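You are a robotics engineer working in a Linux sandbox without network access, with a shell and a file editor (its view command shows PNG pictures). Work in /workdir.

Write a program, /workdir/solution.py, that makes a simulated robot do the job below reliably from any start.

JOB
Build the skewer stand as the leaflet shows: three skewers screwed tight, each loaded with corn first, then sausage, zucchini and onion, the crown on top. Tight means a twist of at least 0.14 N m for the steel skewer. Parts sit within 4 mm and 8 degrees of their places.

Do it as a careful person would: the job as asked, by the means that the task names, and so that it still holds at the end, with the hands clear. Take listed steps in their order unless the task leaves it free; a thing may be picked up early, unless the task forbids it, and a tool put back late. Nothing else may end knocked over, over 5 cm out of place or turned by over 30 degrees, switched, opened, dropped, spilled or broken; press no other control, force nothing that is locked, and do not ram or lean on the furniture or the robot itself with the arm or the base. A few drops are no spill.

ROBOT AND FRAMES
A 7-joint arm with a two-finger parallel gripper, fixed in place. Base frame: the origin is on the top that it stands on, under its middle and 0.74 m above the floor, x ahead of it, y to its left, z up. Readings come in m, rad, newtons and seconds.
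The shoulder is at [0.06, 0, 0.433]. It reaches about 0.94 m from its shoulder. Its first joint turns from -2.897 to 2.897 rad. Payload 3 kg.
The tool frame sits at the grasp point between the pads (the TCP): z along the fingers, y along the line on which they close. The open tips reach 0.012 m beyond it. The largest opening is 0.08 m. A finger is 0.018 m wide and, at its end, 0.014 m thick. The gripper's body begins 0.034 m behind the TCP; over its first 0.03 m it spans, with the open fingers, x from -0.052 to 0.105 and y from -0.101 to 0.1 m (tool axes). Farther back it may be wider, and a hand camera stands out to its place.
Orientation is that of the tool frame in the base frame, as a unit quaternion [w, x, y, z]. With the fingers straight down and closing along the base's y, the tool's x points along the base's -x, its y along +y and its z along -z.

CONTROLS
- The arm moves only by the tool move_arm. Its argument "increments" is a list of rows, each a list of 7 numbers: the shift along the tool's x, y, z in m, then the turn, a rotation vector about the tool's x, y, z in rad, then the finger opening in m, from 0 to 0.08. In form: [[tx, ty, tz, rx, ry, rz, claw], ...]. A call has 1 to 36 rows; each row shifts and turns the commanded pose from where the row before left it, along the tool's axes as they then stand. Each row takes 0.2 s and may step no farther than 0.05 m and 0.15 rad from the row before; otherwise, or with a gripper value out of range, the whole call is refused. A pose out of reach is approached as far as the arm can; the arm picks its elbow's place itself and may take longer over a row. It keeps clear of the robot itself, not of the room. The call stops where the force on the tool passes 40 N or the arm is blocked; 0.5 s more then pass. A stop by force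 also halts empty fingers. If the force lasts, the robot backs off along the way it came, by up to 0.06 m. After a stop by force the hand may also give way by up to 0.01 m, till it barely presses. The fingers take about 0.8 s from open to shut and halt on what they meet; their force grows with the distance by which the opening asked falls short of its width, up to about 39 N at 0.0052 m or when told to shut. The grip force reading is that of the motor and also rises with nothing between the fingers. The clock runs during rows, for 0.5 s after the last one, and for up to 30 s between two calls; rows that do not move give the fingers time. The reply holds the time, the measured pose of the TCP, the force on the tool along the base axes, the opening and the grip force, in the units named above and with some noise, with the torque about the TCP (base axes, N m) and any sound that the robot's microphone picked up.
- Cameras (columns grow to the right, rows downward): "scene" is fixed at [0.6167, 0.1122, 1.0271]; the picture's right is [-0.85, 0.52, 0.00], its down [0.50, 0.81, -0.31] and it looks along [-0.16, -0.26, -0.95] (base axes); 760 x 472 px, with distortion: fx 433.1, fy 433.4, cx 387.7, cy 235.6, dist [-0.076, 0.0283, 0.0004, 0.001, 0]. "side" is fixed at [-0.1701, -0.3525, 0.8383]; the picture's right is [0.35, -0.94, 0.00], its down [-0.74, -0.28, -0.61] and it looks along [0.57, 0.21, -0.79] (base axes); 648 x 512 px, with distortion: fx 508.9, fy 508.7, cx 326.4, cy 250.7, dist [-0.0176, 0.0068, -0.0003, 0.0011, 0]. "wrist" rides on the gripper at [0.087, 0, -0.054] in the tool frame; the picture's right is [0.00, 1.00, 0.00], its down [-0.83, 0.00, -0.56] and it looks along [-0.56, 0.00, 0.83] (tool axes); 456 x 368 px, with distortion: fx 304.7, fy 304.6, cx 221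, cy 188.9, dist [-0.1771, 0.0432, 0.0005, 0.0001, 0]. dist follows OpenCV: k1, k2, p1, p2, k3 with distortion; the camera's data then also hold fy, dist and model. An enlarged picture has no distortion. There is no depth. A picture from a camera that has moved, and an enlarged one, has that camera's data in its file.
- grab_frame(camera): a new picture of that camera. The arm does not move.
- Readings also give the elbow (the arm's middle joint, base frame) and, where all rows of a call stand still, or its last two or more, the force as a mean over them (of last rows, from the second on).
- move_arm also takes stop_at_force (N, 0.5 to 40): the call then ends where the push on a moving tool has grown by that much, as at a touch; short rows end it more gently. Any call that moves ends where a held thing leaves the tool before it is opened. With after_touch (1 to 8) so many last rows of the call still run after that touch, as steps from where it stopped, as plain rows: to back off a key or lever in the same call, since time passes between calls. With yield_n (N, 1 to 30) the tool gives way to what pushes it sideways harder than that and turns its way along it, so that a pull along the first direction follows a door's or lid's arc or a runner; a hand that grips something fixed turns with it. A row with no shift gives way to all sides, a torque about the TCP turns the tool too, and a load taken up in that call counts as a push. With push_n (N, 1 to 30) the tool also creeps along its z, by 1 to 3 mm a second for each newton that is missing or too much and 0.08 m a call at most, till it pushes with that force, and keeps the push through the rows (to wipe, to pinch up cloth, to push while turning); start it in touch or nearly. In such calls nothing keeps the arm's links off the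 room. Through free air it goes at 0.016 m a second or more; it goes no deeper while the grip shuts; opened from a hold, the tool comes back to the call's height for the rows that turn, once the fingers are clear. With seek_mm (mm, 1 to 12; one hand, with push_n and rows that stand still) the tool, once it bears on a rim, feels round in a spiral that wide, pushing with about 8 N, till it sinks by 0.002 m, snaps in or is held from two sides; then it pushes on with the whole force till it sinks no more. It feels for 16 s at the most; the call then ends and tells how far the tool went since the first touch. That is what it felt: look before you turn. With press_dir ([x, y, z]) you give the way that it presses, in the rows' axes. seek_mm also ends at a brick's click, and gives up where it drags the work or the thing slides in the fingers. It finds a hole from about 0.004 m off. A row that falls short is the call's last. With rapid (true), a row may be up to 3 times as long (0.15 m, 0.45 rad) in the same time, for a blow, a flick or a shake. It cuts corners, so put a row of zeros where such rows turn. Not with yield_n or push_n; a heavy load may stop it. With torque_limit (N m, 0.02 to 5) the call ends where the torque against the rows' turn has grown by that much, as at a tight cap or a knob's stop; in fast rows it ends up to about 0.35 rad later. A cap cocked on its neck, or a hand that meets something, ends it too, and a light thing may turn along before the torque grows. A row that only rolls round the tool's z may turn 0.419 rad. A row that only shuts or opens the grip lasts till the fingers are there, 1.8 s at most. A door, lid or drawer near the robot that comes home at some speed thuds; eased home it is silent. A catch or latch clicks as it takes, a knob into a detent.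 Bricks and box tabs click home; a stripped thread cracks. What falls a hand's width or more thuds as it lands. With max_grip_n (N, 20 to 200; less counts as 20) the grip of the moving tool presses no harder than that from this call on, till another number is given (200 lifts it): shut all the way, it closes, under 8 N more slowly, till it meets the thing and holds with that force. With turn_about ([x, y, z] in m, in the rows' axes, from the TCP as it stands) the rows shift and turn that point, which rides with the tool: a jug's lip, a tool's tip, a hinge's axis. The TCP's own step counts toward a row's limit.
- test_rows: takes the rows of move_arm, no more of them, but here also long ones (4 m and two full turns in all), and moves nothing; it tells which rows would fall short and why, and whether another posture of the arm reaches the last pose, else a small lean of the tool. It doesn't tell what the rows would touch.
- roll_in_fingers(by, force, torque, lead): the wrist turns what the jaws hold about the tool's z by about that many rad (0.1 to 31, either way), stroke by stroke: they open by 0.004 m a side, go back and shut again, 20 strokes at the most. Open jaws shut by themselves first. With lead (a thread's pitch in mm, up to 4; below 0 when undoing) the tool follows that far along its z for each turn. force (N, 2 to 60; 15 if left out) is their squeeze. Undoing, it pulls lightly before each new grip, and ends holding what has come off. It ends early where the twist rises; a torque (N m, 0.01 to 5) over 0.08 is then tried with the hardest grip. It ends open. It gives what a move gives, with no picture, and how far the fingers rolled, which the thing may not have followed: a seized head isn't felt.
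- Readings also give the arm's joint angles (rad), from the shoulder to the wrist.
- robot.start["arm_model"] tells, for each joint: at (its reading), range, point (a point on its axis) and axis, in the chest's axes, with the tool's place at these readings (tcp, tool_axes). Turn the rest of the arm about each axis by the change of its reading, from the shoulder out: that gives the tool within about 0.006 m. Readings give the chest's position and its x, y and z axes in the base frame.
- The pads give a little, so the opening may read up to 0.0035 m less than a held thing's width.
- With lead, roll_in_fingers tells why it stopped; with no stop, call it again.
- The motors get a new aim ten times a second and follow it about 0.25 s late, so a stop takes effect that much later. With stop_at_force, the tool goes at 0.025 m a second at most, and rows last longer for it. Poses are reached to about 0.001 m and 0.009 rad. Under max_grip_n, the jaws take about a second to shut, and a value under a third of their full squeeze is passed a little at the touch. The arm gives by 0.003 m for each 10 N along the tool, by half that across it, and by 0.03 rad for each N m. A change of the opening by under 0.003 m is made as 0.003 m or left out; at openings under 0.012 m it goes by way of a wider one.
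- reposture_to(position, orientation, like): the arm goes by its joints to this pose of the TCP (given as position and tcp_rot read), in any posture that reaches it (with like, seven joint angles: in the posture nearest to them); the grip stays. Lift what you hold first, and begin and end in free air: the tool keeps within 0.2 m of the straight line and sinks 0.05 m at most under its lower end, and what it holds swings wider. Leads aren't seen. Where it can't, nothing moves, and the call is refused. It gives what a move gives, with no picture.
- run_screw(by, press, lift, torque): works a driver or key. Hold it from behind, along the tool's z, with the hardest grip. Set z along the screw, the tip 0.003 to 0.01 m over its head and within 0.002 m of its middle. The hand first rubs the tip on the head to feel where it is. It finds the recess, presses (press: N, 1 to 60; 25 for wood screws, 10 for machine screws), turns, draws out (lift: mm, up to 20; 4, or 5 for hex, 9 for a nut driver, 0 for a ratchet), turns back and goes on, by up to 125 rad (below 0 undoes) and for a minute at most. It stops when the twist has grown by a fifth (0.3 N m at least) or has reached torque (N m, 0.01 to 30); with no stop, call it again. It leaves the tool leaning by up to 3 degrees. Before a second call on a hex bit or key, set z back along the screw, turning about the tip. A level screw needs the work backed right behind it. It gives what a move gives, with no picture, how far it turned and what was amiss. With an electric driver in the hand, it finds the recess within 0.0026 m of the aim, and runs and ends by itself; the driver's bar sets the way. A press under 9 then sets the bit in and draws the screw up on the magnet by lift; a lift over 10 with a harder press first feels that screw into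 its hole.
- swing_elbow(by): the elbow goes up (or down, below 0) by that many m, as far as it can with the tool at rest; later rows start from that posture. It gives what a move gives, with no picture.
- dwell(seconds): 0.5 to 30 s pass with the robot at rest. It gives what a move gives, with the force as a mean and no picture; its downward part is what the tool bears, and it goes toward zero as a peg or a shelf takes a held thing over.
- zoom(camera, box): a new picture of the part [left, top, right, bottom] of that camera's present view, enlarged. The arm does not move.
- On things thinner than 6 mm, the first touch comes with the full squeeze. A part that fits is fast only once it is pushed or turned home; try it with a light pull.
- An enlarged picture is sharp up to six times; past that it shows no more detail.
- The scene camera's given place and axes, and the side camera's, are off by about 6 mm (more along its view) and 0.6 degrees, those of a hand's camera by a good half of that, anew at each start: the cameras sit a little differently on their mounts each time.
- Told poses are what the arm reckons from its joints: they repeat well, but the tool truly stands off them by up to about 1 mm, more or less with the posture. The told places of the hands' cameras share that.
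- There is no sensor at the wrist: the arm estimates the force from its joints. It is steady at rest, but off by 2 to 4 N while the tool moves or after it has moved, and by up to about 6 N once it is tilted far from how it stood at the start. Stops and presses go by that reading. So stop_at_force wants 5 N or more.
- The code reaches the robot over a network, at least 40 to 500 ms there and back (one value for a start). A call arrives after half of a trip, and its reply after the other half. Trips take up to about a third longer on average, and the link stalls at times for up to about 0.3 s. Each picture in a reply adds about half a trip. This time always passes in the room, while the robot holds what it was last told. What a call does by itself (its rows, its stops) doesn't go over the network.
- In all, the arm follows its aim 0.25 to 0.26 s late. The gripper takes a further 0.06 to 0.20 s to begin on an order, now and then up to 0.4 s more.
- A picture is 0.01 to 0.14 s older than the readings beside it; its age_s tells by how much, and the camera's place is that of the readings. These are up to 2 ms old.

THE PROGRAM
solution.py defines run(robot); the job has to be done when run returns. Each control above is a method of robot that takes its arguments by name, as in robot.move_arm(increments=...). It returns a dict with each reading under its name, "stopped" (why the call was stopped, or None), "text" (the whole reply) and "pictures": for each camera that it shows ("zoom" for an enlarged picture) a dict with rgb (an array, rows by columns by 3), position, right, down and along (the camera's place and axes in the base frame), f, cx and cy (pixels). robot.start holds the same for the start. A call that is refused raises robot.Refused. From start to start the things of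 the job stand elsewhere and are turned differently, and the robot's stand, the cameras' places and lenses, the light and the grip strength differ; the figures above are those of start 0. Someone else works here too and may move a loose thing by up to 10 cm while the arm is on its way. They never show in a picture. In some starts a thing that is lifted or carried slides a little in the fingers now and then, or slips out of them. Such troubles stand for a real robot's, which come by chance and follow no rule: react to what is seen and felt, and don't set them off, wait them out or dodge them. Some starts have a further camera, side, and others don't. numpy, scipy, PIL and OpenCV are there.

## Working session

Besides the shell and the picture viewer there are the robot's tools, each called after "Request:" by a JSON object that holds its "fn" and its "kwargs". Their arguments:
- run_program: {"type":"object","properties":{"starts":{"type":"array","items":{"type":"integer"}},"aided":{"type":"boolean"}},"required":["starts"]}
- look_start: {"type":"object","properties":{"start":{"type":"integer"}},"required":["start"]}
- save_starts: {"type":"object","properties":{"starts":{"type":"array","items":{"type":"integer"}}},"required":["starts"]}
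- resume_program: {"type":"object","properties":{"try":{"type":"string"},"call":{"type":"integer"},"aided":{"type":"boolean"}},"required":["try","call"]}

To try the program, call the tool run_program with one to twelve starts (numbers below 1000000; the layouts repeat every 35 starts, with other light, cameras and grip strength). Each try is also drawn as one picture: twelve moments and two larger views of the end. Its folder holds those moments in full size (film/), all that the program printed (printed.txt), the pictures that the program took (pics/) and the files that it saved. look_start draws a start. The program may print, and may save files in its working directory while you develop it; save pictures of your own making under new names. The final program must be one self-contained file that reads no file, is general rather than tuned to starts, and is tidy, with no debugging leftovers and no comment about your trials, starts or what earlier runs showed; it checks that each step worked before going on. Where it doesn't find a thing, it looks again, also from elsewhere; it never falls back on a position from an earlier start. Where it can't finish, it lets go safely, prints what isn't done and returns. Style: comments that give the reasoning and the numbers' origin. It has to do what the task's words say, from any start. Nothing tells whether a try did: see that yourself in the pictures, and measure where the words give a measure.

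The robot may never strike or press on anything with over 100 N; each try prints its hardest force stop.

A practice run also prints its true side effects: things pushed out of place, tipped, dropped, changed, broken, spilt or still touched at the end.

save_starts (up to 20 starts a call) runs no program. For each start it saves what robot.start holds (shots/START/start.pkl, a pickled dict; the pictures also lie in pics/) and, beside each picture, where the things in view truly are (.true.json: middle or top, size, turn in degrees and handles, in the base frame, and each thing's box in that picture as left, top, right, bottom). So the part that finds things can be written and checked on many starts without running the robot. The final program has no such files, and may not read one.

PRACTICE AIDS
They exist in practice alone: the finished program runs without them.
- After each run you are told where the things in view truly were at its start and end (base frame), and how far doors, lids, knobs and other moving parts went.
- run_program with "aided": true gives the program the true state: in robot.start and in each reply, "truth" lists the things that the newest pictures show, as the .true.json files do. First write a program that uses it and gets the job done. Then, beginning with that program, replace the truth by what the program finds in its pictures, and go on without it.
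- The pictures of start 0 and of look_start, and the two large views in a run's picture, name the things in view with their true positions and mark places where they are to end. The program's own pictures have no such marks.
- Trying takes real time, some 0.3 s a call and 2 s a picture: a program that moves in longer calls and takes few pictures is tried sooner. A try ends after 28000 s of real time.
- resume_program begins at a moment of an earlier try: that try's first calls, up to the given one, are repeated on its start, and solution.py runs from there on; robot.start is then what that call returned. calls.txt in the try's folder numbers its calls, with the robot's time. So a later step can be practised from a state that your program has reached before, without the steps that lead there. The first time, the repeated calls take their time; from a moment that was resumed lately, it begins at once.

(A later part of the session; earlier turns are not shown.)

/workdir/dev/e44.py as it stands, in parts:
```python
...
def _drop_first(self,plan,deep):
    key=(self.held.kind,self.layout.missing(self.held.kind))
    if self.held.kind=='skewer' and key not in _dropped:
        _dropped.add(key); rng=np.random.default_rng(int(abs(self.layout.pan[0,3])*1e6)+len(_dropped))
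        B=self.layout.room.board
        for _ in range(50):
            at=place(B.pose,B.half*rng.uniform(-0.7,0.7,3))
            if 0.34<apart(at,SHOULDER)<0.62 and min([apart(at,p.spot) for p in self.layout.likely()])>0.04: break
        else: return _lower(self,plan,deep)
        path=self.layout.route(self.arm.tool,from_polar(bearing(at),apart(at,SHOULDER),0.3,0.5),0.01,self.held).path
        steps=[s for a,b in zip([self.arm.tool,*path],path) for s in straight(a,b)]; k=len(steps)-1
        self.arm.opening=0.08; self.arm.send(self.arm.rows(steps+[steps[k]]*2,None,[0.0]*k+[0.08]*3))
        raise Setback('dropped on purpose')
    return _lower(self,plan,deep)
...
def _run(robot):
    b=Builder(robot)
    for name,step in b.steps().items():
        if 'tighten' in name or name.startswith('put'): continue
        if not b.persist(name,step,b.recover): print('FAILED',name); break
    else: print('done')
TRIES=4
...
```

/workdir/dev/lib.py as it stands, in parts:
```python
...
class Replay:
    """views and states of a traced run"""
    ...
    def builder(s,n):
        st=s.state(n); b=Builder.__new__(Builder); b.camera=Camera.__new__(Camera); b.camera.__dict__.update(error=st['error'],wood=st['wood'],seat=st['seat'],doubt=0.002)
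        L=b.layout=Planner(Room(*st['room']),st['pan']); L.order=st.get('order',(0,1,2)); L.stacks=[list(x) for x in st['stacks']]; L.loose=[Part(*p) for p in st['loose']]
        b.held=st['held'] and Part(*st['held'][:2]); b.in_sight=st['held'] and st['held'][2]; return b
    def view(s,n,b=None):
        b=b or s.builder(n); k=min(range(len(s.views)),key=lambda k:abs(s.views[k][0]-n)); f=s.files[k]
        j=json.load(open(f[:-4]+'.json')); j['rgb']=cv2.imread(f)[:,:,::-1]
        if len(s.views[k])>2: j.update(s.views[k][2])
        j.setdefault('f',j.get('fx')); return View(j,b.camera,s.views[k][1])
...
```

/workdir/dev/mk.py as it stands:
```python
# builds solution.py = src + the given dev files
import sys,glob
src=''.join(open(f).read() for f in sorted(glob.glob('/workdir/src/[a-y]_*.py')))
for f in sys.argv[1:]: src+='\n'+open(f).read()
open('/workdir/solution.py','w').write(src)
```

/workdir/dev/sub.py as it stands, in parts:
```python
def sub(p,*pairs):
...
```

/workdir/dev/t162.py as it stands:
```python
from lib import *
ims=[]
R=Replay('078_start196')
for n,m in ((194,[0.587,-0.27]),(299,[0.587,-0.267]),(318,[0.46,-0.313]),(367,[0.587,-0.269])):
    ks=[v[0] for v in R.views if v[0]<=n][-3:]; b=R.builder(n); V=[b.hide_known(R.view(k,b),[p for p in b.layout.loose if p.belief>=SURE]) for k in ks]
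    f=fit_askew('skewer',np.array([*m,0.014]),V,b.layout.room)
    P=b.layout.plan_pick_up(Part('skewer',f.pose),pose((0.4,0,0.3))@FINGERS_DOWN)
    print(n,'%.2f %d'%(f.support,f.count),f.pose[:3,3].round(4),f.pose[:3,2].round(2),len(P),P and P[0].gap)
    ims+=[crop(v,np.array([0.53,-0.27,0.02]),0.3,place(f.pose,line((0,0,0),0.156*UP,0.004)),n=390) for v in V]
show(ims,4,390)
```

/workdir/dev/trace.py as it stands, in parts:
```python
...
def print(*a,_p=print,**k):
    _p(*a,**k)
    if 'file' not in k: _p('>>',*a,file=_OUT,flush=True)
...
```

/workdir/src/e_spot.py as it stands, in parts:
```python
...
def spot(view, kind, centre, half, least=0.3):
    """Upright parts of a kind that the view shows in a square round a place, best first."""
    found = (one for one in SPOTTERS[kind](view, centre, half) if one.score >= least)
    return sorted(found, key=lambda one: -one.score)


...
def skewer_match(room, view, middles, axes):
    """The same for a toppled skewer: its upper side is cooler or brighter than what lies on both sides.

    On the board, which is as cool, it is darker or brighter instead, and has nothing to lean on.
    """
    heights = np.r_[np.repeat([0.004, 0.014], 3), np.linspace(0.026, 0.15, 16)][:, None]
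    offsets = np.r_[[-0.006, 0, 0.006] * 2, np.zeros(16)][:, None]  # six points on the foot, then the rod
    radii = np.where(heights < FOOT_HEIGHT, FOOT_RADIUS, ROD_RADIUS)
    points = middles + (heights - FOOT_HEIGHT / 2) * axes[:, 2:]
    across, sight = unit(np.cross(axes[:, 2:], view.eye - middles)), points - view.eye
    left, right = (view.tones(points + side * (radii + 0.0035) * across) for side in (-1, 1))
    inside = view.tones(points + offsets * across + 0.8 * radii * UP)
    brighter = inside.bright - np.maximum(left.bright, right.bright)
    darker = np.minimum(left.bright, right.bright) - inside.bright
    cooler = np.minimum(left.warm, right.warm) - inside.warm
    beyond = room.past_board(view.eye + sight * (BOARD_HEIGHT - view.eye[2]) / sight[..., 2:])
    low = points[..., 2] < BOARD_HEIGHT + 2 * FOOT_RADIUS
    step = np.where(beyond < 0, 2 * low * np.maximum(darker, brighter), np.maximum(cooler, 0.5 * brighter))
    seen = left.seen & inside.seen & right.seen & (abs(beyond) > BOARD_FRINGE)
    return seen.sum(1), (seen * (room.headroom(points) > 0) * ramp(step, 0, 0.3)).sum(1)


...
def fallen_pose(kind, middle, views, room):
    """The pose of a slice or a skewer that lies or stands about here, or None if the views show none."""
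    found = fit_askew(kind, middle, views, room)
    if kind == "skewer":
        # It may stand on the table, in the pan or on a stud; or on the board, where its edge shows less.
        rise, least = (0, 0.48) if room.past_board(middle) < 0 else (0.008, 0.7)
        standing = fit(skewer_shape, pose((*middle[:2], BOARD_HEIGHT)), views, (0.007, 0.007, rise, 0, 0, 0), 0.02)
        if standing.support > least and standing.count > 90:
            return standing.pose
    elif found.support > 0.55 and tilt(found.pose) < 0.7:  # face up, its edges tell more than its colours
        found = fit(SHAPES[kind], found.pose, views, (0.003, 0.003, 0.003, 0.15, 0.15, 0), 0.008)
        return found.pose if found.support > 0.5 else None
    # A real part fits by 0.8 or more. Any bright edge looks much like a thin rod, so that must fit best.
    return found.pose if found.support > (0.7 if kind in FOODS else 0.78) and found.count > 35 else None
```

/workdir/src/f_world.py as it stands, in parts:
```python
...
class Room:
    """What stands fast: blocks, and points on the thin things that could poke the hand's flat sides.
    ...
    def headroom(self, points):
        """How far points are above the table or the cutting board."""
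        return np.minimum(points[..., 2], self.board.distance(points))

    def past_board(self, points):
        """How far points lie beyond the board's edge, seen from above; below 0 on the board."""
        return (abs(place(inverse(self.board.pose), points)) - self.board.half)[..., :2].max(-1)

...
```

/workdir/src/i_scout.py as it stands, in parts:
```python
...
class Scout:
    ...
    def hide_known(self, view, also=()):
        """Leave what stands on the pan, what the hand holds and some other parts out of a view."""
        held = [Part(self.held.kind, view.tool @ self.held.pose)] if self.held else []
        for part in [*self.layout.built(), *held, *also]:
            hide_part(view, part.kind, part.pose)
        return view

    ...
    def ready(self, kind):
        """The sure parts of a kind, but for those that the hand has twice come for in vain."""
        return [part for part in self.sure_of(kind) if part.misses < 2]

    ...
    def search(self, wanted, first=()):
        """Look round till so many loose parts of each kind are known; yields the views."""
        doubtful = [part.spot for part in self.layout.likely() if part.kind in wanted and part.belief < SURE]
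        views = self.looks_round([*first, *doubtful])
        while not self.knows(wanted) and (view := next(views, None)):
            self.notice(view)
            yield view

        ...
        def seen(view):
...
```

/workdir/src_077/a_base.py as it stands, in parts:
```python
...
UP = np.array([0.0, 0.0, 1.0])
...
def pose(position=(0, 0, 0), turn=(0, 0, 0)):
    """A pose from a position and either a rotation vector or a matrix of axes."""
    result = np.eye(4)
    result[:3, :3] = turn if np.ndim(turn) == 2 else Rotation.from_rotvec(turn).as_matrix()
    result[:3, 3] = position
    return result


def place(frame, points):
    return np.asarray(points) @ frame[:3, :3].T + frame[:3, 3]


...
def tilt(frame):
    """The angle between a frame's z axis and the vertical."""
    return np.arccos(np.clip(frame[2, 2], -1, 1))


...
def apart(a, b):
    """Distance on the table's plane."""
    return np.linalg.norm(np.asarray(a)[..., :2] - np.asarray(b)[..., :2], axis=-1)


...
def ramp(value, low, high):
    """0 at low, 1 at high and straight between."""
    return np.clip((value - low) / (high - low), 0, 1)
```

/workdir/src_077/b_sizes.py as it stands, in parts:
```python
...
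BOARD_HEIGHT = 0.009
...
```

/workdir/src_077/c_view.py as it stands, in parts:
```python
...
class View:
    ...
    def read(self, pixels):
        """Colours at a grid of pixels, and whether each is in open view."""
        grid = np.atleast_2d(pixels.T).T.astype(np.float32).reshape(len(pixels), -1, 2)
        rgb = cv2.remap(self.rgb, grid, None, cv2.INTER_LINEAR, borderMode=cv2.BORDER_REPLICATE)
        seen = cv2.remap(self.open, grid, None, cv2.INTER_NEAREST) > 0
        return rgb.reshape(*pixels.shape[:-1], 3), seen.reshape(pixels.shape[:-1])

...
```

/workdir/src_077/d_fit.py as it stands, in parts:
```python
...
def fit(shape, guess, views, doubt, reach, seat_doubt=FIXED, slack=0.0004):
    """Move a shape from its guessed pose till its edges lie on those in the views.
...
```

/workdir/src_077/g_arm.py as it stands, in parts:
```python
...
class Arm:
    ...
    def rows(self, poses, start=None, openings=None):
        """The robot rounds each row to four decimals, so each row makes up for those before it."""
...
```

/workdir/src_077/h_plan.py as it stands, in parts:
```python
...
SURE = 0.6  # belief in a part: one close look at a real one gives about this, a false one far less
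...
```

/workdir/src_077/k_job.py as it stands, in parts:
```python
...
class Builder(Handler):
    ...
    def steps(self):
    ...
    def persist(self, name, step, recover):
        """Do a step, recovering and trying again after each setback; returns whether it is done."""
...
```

View /workdir/pics/v.png

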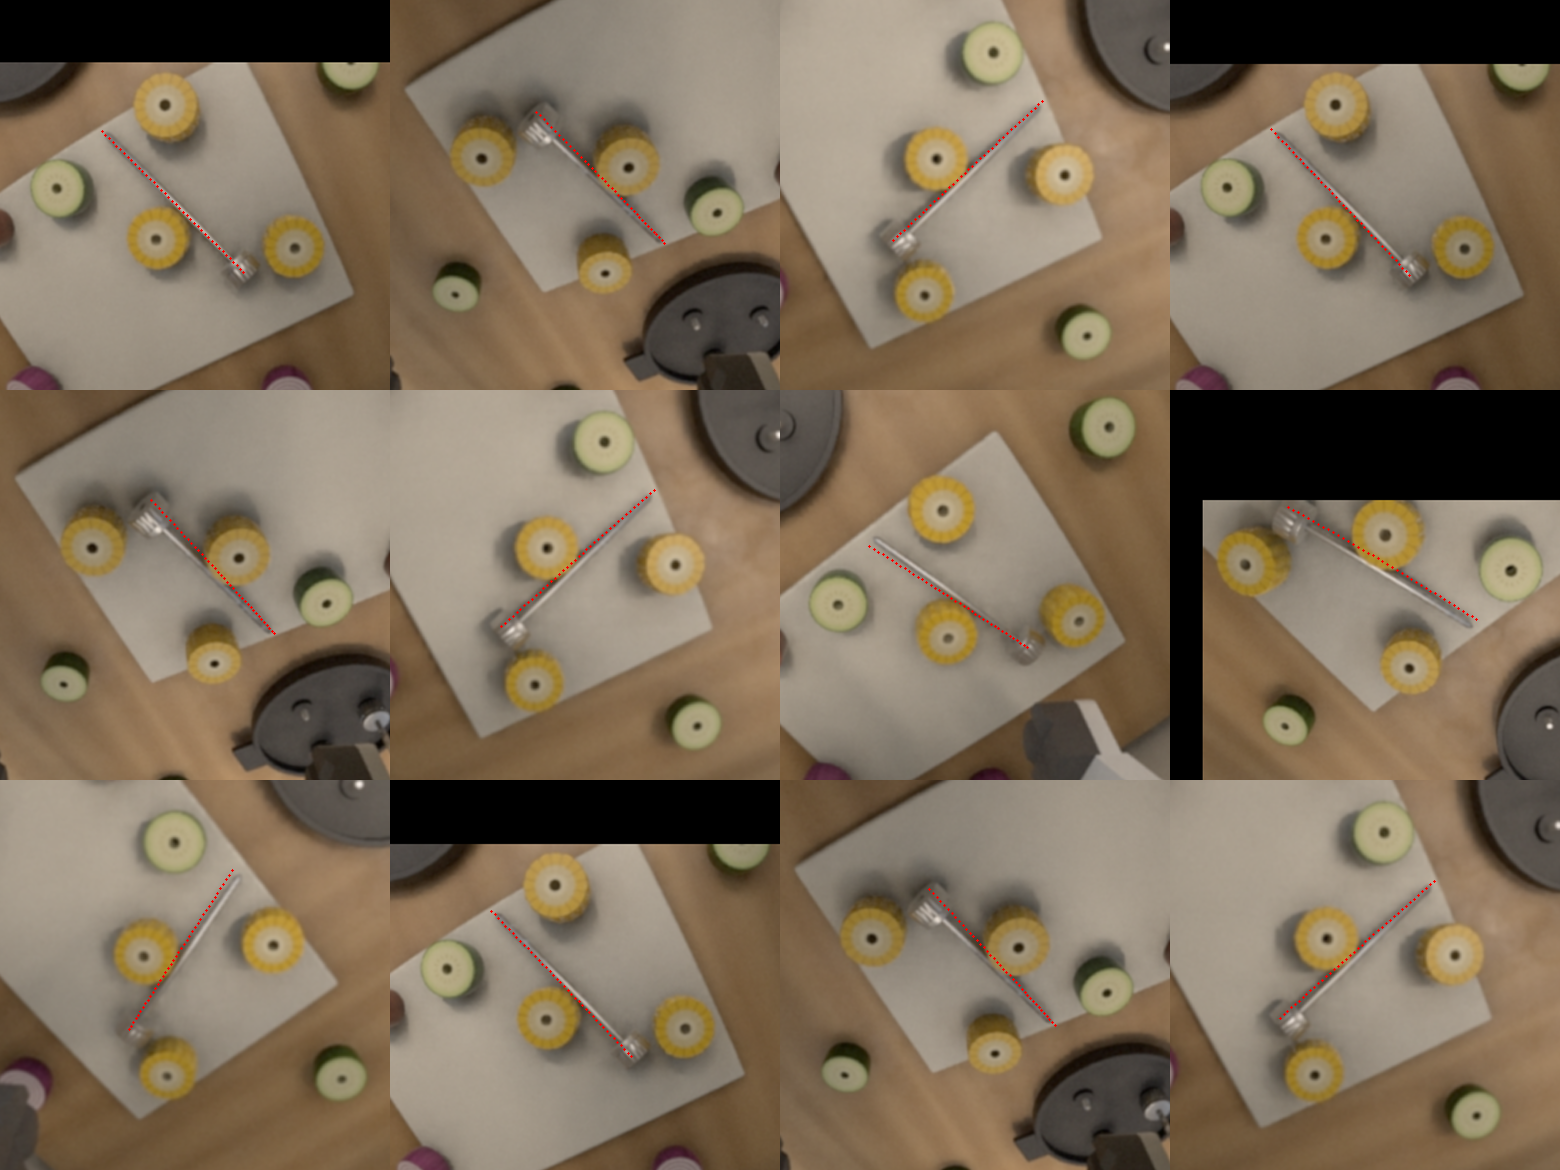

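```bash
cd /workdir && cat > /tmp/ed7.py <<'EOF'
import sys; sys.path.insert(0,'dev')
from sub import sub
sub('src/e_spot.py',
'''    return seen.sum(1), (seen * (room.headroom(points) > 0) * ramp(step, 0, 0.3)).sum(1)
''','''    afloat = room.headroom(points) > 0.7 * radii[:, 0]  # else its shadow would draw it into the table
    return seen.sum(1), (seen * afloat * ramp(step, 0, 0.3)).sum(1)
''',
'''        rise, least = (0, 0.48) if room.past_board(middle) < 0 else (0.008, 0.7)
        standing = fit(skewer_shape, pose((*middle[:2], BOARD_HEIGHT)), views, (0.007, 0.007, rise, 0, 0, 0), 0.02)
''','''        rise, least = (0, 0.5) if room.past_board(middle) < 0 else (0.008, 0.7)
        guess = pose((*middle[:2], BOARD_HEIGHT))
        standing = fit(skewer_shape, guess, views, (0.007, 0.007, rise, 0, 0, 0), 0.02)
''')
EOF
python3 /tmp/ed7.py; cd dev; cat > t163.py <<'EOF'
from lib import *
import re,os
from multiprocessing import Pool
old=open('/workdir/src_077/e_spot.py').read(); G=dict(globals()); exec(old,G); Room.shows_steel=lambda s,p:s.past_board(p)>0.005
def job(d):
    out=[]; L=[l for l in open(d+'/trace.txt') if re.search(r"examine skewer .*'tilt (\d\d+)'",l)]
    if not L or not os.path.exists(d+'/states.pkl'): return out
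    R=Replay(d.split('/')[-1])
    for l in L:
        m=re.match(r'(\d+)/\d+\s+examine skewer \[([^\]]*)\] (.*)',l); n=int(m[1]); mid=np.array(m[2].split(),float)
        try:
            b=R.builder(n); ks=[v[0] for v in R.views if v[0]<=n][-3:]; V=[b.hide_known(R.view(k,b),[p for p in b.layout.loose if p.belief>=SURE and apart(p.spot,mid)>0.03]) for k in ks]
        except Exception as e: continue
        T=[t for c in R.calls or [] if ks[0]<=c[0]<=n and len(c)>10 and c[10] for t in c[10] if t['name']=='steel skewer' and t['tilt']>30]
        s='%s %d pb %.2f'%(d.split('/')[-1],n,b.layout.room.past_board(mid))
        for F in (G['fit_askew'],fit_askew):
            f=F('skewer',mid,V,b.layout.room); s+=' | %.2f %2d z %.3f t%3.0f'%(f.support,f.count,place(f.pose,0.009*UP)[2],np.degrees(tilt(f.pose)))
            if T: s+=' %s'%((np.array(T[-1]['centre'])-place(f.pose,0.078*UP))*1e3).round(0)
        out.append(s+(' true t%s'%T[-1]['tilt'] if T else ''))
    return out
D=[d for d in sorted(glob.glob('/workdir/runs/0[67]*_start*')) if os.path.exists(d+'/trace.txt') and d.split('/')[-1]>='066']
with Pool(2) as p: O=sum(p.map(job,D),[])
print('\n'.join(O))
EOF
time python3 t163.py; python3 t162.py
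```

```text
068_start111 55 pb 0.17 | 1.00 66 z 0.009 t 46 [ 10.  21. -34.] | 1.00 66 z 0.017 t 77 [ 1.  4. -9.] true t90
069_start112 106 pb 0.27 | 0.80 66 z 0.017 t 65 [ 0. -5.  1.] | 0.80 66 z 0.014 t 64 [ 1. -4.  3.] true t62
069_start112 198 pb 0.42 | 0.87 62 z 0.017 t 97 | 0.87 62 z 0.017 t 96
069_start112 343 pb 0.17 | 1.00 54 z 0.020 t 89 | 1.00 54 z 0.020 t 89
069_start114 105 pb 0.24 | 0.99 66 z 0.020 t 97 [-2. -1. -2.] | 0.99 66 z 0.019 t 97 [-2. -2. -2.] true t95
069_start114 374 pb 0.27 | 0.86 50 z 0.017 t 97 [12.  7.  0.] | 0.85 50 z 0.015 t 96 [12.  8.  1.] true t95
069_start114 391 pb 0.24 | 1.00 59 z 0.013 t 95 [-2. -0.  2.] | 1.00 59 z 0.017 t 96 [-1. -1. -1.] true t95
069_start117 83 pb 0.25 | 1.00 60 z 0.012 t 95 [4. 1. 2.] | 1.00 60 z 0.011 t 93 [3. 1. 2.] true t95
069_start117 159 pb 0.24 | 0.99 62 z 0.010 t 91 [-1.  0.  0.] | 1.00 61 z 0.011 t 92 [-1.  0.  0.] true t95
069_start117 276 pb 0.40 | 1.00 66 z 0.015 t 88 [-3.  2.  0.] | 1.00 66 z 0.014 t 86 [-1.  1. -0.] true t87
069_start117 417 pb 0.18 | 1.00 66 z 0.022 t 88 | 1.00 66 z 0.021 t 87
069_start117 463 pb 0.43 | 1.00 66 z 0.019 t 97 | 1.00 66 z 0.020 t 97
069_start118 88 pb 0.29 | 0.97 66 z 0.018 t 97 [ 0.  2. -0.] | 0.97 66 z 0.017 t 96 [-0.  2. -1.] true t95
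069_start118 108 pb 0.19 | 0.99 66 z 0.016 t 95 [-0.  1. -1.] | 0.99 66 z 0.015 t 95 [-0.  0. -1.] true t95
069_start118 194 pb 0.38 | 0.97 59 z 0.010 t 92 | 0.97 59 z 0.014 t 93
069_start118 441 pb 0.37 | 0.98 59 z 0.012 t 93 | 0.98 59 z 0.011 t 93
069_start118 594 pb 0.37 | 0.98 60 z 0.014 t 94 | 0.98 60 z 0.012 t 93
069_start118 652 pb 0.38 | 0.98 59 z 0.011 t 93 | 0.97 59 z 0.012 t 93
069_start119 93 pb 0.22 | 1.00 66 z 0.011 t 76 [ 0.  4. -0.] | 1.00 66 z 0.014 t 76 [-1.  1. -3.] true t79
070_start120 81 pb 0.24 | 0.98 49 z 0.012 t 94 [-1.  0.  2.] | 0.98 49 z 0.012 t 94 [-1. -0.  2.] true t95
070_start120 104 pb 0.48 | 0.99 66 z 0.014 t 95 [-0.  2.  1.] | 0.99 66 z 0.013 t 94 [-1.  1.  1.] true t95
070_start120 256 pb 0.04 | 0.98 66 z 0.021 t 99 [ 1. -0. -2.] | 0.98 66 z 0.021 t 98 [ 1. -1. -3.] true t95
070_start120 277 pb 0.11 | 1.00 66 z 0.018 t 97 [-2.  1. -1.] | 1.00 66 z 0.021 t 98 [-1.  0. -3.] true t95
070_start121 196 pb 0.41 | 0.99 63 z 0.015 t 96 | 0.99 63 z 0.012 t 93
070_start122 82 pb 0.23 | 1.00 60 z 0.013 t 95 [-1. -1.  2.] | 0.98 61 z 0.013 t 94 [-1. -1.  1.] true t95
070_start122 166 pb 0.24 | 1.00 66 z 0.014 t 95 | 1.00 66 z 0.013 t 94
070_start122 253 pb 0.32 | 1.00 60 z 0.019 t 97 | 1.00 60 z 0.017 t 96
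070_start123 102 pb 0.28 | 1.00 60 z 0.025 t 98 [ 1.  2. -7.] | 0.99 60 z 0.022 t 96 [ 1.  3. -5.] true t95
070_start123 120 pb 0.34 | 0.97 66 z 0.017 t 96 [ 2.  2. -1.] | 0.97 66 z 0.017 t 96 [ 2.  2. -1.] true t95
070_start123 203 pb 0.12 | 1.00 51 z 0.030 t 89 | 1.00 50 z 0.021 t 88
070_start123 281 pb 0.09 | 1.00 66 z 0.015 t 94 [-0. -1. -1.] | 1.00 66 z 0.011 t 92 [-1. -2.  1.] true t95
070_start123 301 pb 0.06 | 0.99 66 z 0.025 t 98 [ 2. -1. -6.] | 0.99 66 z 0.028 t101 [ 2. -1. -7.] true t95
070_start123 322 pb 0.13 | 1.00 66 z 0.020 t 97 [ 0. -2. -3.] | 1.00 66 z 0.019 t 97 [-1. -0. -2.] true t95
070_start124 79 pb 0.18 | 1.00 66 z 0.021 t 90 [ 1. -3.  3.] | 1.00 66 z 0.019 t 88 [ 1. -3.  2.] true t89
070_start124 157 pb 0.27 | 1.00 66 z 0.016 t 96 [-0. -2.  1.] | 1.00 66 z 0.013 t 94 [-1. -2.  1.] true t95
070_start124 181 pb 0.44 | 1.00 66 z 0.009 t 93 [-1.  1.  3.] | 1.00 66 z 0.014 t 94 [-1.  2. -1.] true t95
070_start124 201 pb 0.45 | 1.00 66 z 0.009 t 93 [-3.  1.  4.] | 1.00 66 z 0.012 t 94 [ 2. -1.  1.] true t95
070_start124 279 pb 0.29 | 1.00 64 z 0.010 t 94 [ -45. -254.    4.] | 1.00 64 z 0.013 t 94 [ -45. -253.    1.] true t95
070_start124 299 pb 0.12 | 1.00 66 z 0.016 t 96 [   2. -553.   -0.] | 1.00 66 z 0.014 t 94 [   2. -554.   -1.] true t95
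070_start124 335 pb 0.44 | 1.00 66 z 0.008 t 93 [-4.  1.  5.] | 1.00 66 z 0.011 t 93 [-4.  1.  2.] true t95
070_start124 399 pb 0.44 | 1.00 66 z 0.008 t 92 [-2.  1.  3.] | 1.00 66 z 0.011 t 93 [-3.  1.  1.] true t95
070_start124 442 pb 0.12 | 0.98 53 z 0.022 t 90 [-1.  2.  1.] | 0.98 53 z 0.022 t 89 [-1.  2.  1.] true t90
070_start125 81 pb 0.26 | 1.00 58 z 0.018 t 96 [0. 3. 1.] | 1.00 58 z 0.019 t 98 [1. 3. 2.] true t92
070_start125 101 pb 0.43 | 0.97 61 z 0.016 t 96 [-1. -1.  1.] | 0.97 61 z 0.015 t 95 [-0. -1.  0.] true t95
070_start125 185 pb 0.25 | 1.00 66 z 0.018 t 97 | 1.00 66 z 0.013 t 94
070_start125 206 pb 0.41 | 1.00 66 z 0.020 t 97 | 1.00 66 z 0.018 t 96
070_start126 227 pb 0.29 | 1.00 66 z 0.013 t 95 [-1. -1.  1.] | 1.00 66 z 0.016 t 96 [-1. -2. -0.] true t95
070_start126 252 pb 0.13 | 1.00 66 z 0.018 t 97 [-0.  0. -1.] | 1.00 66 z 0.019 t 97 [-1. -0. -2.] true t95
070_start127 126 pb 0.09 | 0.97 60 z 0.025 t 95 [0. 2. 4.] | 1.00 63 z 0.024 t 89 [ 0. -3. -2.] true t89
070_start127 204 pb 0.16 | 0.99 66 z 0.017 t 97 [ 0.  2. -1.] | 0.98 66 z 0.016 t 95 [-0.  2. -1.] true t95
071_start128 111 pb 0.19 | 1.00 66 z 0.024 t 91 [-1. -1.  0.] | 1.00 66 z 0.022 t 90 [-0. -2.  1.] true t90
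071_start129 84 pb 0.24 | 0.98 60 z 0.016 t 96 [-1. -0.  1.] | 0.98 60 z 0.015 t 95 [-0.  0.  0.] true t95
071_start129 107 pb 0.52 | 0.95 66 z 0.034 t104 [ 1. -0.  1.] | 0.94 66 z 0.031 t102 [-0.  0.  1.] true t102
071_start129 203 pb 0.37 | 1.00 66 z 0.012 t 95 | 0.99 66 z 0.016 t 95
071_start129 261 pb 0.13 | 1.00 66 z 0.015 t 96 [ 1. -0.  1.] | 1.00 66 z 0.014 t 95 [ 1. -0.  1.] true t95
071_start129 340 pb 0.27 | 0.97 66 z 0.017 t 96 | 0.96 66 z 0.013 t 94
071_start130 83 pb 0.12 | 0.98 63 z 0.018 t 97 [1. 2. 0.] | 1.00 61 z 0.016 t 96 [-0.  1.  0.] true t95
071_start130 101 pb 0.13 | 0.96 62 z 0.018 t 98 [1. 0. 0.] | 0.96 62 z 0.016 t 96 [ 1.  0. -0.] true t95
071_start130 120 pb 0.13 | 0.95 66 z 0.012 t 95 [1. 3. 3.] | 0.95 66 z 0.012 t 94 [2. 3. 2.] true t95
071_start131 79 pb 0.26 | 0.96 47 z 0.014 t 95 [-0. -1.  1.] | 0.96 47 z 0.015 t 95 [-0. -1.  0.] true t95
071_start131 144 pb 0.25 | 0.87 66 z 0.011 t 92 [19. 51.  0.] | 0.87 66 z 0.011 t 91 [18. 51. -0.] true t95
071_start131 172 pb 0.39 | 0.99 66 z 0.016 t 95 [153.  14.  -0.] | 0.98 66 z 0.016 t 95 [153.  14.  -0.] true t95
071_start131 349 pb 0.27 | 0.94 47 z 0.017 t 96 [-0. -2. -1.] | 0.84 51 z 0.011 t 94 [5. 7. 3.] true t95
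071_start131 366 pb 0.22 | 0.97 59 z 0.014 t 96 [-2. -2.  2.] | 0.97 59 z 0.012 t 94 [-2. -2.  2.] true t95
071_start132 80 pb 0.24 | 1.00 61 z 0.014 t 95 [ 1. -0.  2.] | 0.99 61 z 0.011 t 94 [-1. -2.  2.] true t95
071_start132 105 pb 0.17 | 1.00 66 z 0.017 t 96 [-1. -0.  0.] | 0.99 66 z 0.018 t 96 [-2. -0. -1.] true t95
071_start133 164 pb 0.44 | 0.93 66 z 0.016 t 96 | 0.93 66 z 0.015 t 95
071_start133 186 pb 0.44 | 0.95 66 z 0.016 t 96 | 0.95 66 z 0.011 t 94
071_start133 211 pb 0.44 | 1.00 59 z 0.012 t 94 | 0.99 59 z 0.012 t 94
071_start134 153 pb 0.43 | 0.97 66 z 0.021 t 97 | 0.97 66 z 0.020 t 96
071_start135 82 pb 0.19 | 1.00 66 z 0.020 t 90 [4. 1. 3.] | 1.00 66 z 0.021 t 91 [ 4. -0.  3.] true t90
071_start135 161 pb 0.05 | 0.99 66 z 0.012 t 95 [0. 3. 2.] | 0.99 66 z 0.015 t 95 [0. 2. 0.] true t95
073_start158 183 pb 0.21 | 1.00 59 z 0.013 t 94 [-1.  0.  2.] | 1.00 59 z 0.014 t 95 [-1.  0.  1.] true t95
076_start183 135 pb 0.35 | 1.00 66 z 0.017 t 96 | 1.00 66 z 0.016 t 95
077_start163 116 pb 0.15 | 0.99 66 z 0.020 t 89 [2. 2. 3.] | 0.99 66 z 0.020 t 90 [2. 2. 2.] true t90
077_start163 139 pb 0.12 | 1.00 66 z 0.016 t 96 [ 2. -0.  0.] | 1.00 66 z 0.014 t 95 [2. 0. 0.] true t95
078_start193 539 pb 0.18 | 1.00 66 z 0.023 t 91 | 1.00 66 z 0.021 t 89
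078_start194 87 pb -0.05 | 0.99 16 z 0.016 t 96 [ 2. -2.  5.] | 0.80 46 z 0.024 t102 [ 0. -1.  4.] true t98
078_start194 110 pb 0.20 | 1.00 66 z 0.018 t 96 [ 0. -0. -1.] | 1.00 66 z 0.015 t 95 [-0. -1.  0.] true t95
078_start195 278 pb -0.05 | 0.97 27 z 0.022 t 98 | 0.84 61 z 0.020 t 95
078_start195 487 pb 0.19 | 0.91 66 z 0.017 t 97 | 0.91 66 z 0.018 t 96
078_start195 510 pb 0.20 | 1.00 66 z 0.014 t 94 | 1.00 66 z 0.014 t 94
078_start196 194 pb -0.08 | 0.00  0 z 0.014 t 71 | 0.87 50 z 0.021 t 94
078_start196 299 pb -0.08 | 0.00  0 z 0.013 t106 | 0.82 50 z 0.021 t 94
078_start196 318 pb -0.02 | 0.00  0 z 0.023 t134 | 0.74 49 z 0.022 t 93
078_start196 367 pb -0.08 | 0.53  2 z 0.020 t 32 | 0.84 49 z 0.024 t 94
078_start196 432 pb -0.07 | 0.34  3 z 0.011 t 49 | 0.82 50 z 0.019 t 92
078_start197 166 pb -0.07 | 0.97 30 z 0.020 t 92 | 0.97 63 z 0.020 t 86
078_start198 114 pb -0.04 | 0.96 22 z 0.023 t 99 [-5. -1.  2.] | 0.85 48 z 0.020 t 98 [-16.  -1.   3.] true t98
078_start198 138 pb 0.18 | 1.00 66 z 0.016 t 95 [ 2.  0. -2.] | 1.00 66 z 0.019 t 97 [-0.  1. -2.] true t95
078_start199 186 pb -0.10 | 0.47  9 z -0.000 t 77 | 0.65 63 z 0.020 t 94
078_start199 208 pb 0.16 | 0.98 66 z 0.017 t 97 | 0.98 66 z 0.019 t 97
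078_start200 86 pb -0.10 | 0.31  9 z 0.015 t 68 [ 58.  54. -24.] | 0.86 66 z 0.022 t 94 [-11.  -3.   1.] true t95
194 0.87 50 [ 0.6013 -0.2668  0.022 ] [-0.96 -0.29 -0.07] 58 0.0050922452384795066
299 0.82 50 [ 0.6003 -0.2678  0.0213] [-0.96 -0.28 -0.06] 43 0.004017866987106839
318 0.74 49 [ 0.4564 -0.3141  0.0229] [ 0.95  0.31 -0.06] 105 0.005250122555510847
367 0.84 49 [ 0.6041 -0.2734  0.0249] [-0.97 -0.22 -0.08] 66 0.005562799866866395
real	0m55.796s
user	1m21.506s
sys	0m26.857s
```

```bash
cd /workdir && python3 - <<'EOF'
s=open('dev/e44.py').read()
s=s.replace("""        if 'tighten' in name or name.startswith('put'): continue
        if not b.persist(name,step,b.recover): print('FAILED',name); break
    else: print('done')""","""        if 'tighten' in name: print('done; ready',[p.spot.round(2).tolist() for p in b.ready('skewer')]); break
        if not b.persist(name,step,b.recover): print('FAILED',name); break""")
s=s.replace("self.arm.rows(steps+[steps[k]]*2,None,[0.0]*k+[0.08]*3)","self.arm.rows(steps,None,[0.0]*max(k-2,0)+[0.08]*min(3,k+1))")
open('dev/e44.py','w').write(s)
EOF
awk 'length>110' src/*.py; python3 dev/mk.py dev/trace.py dev/e44.py
```

```text
(no output)
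```

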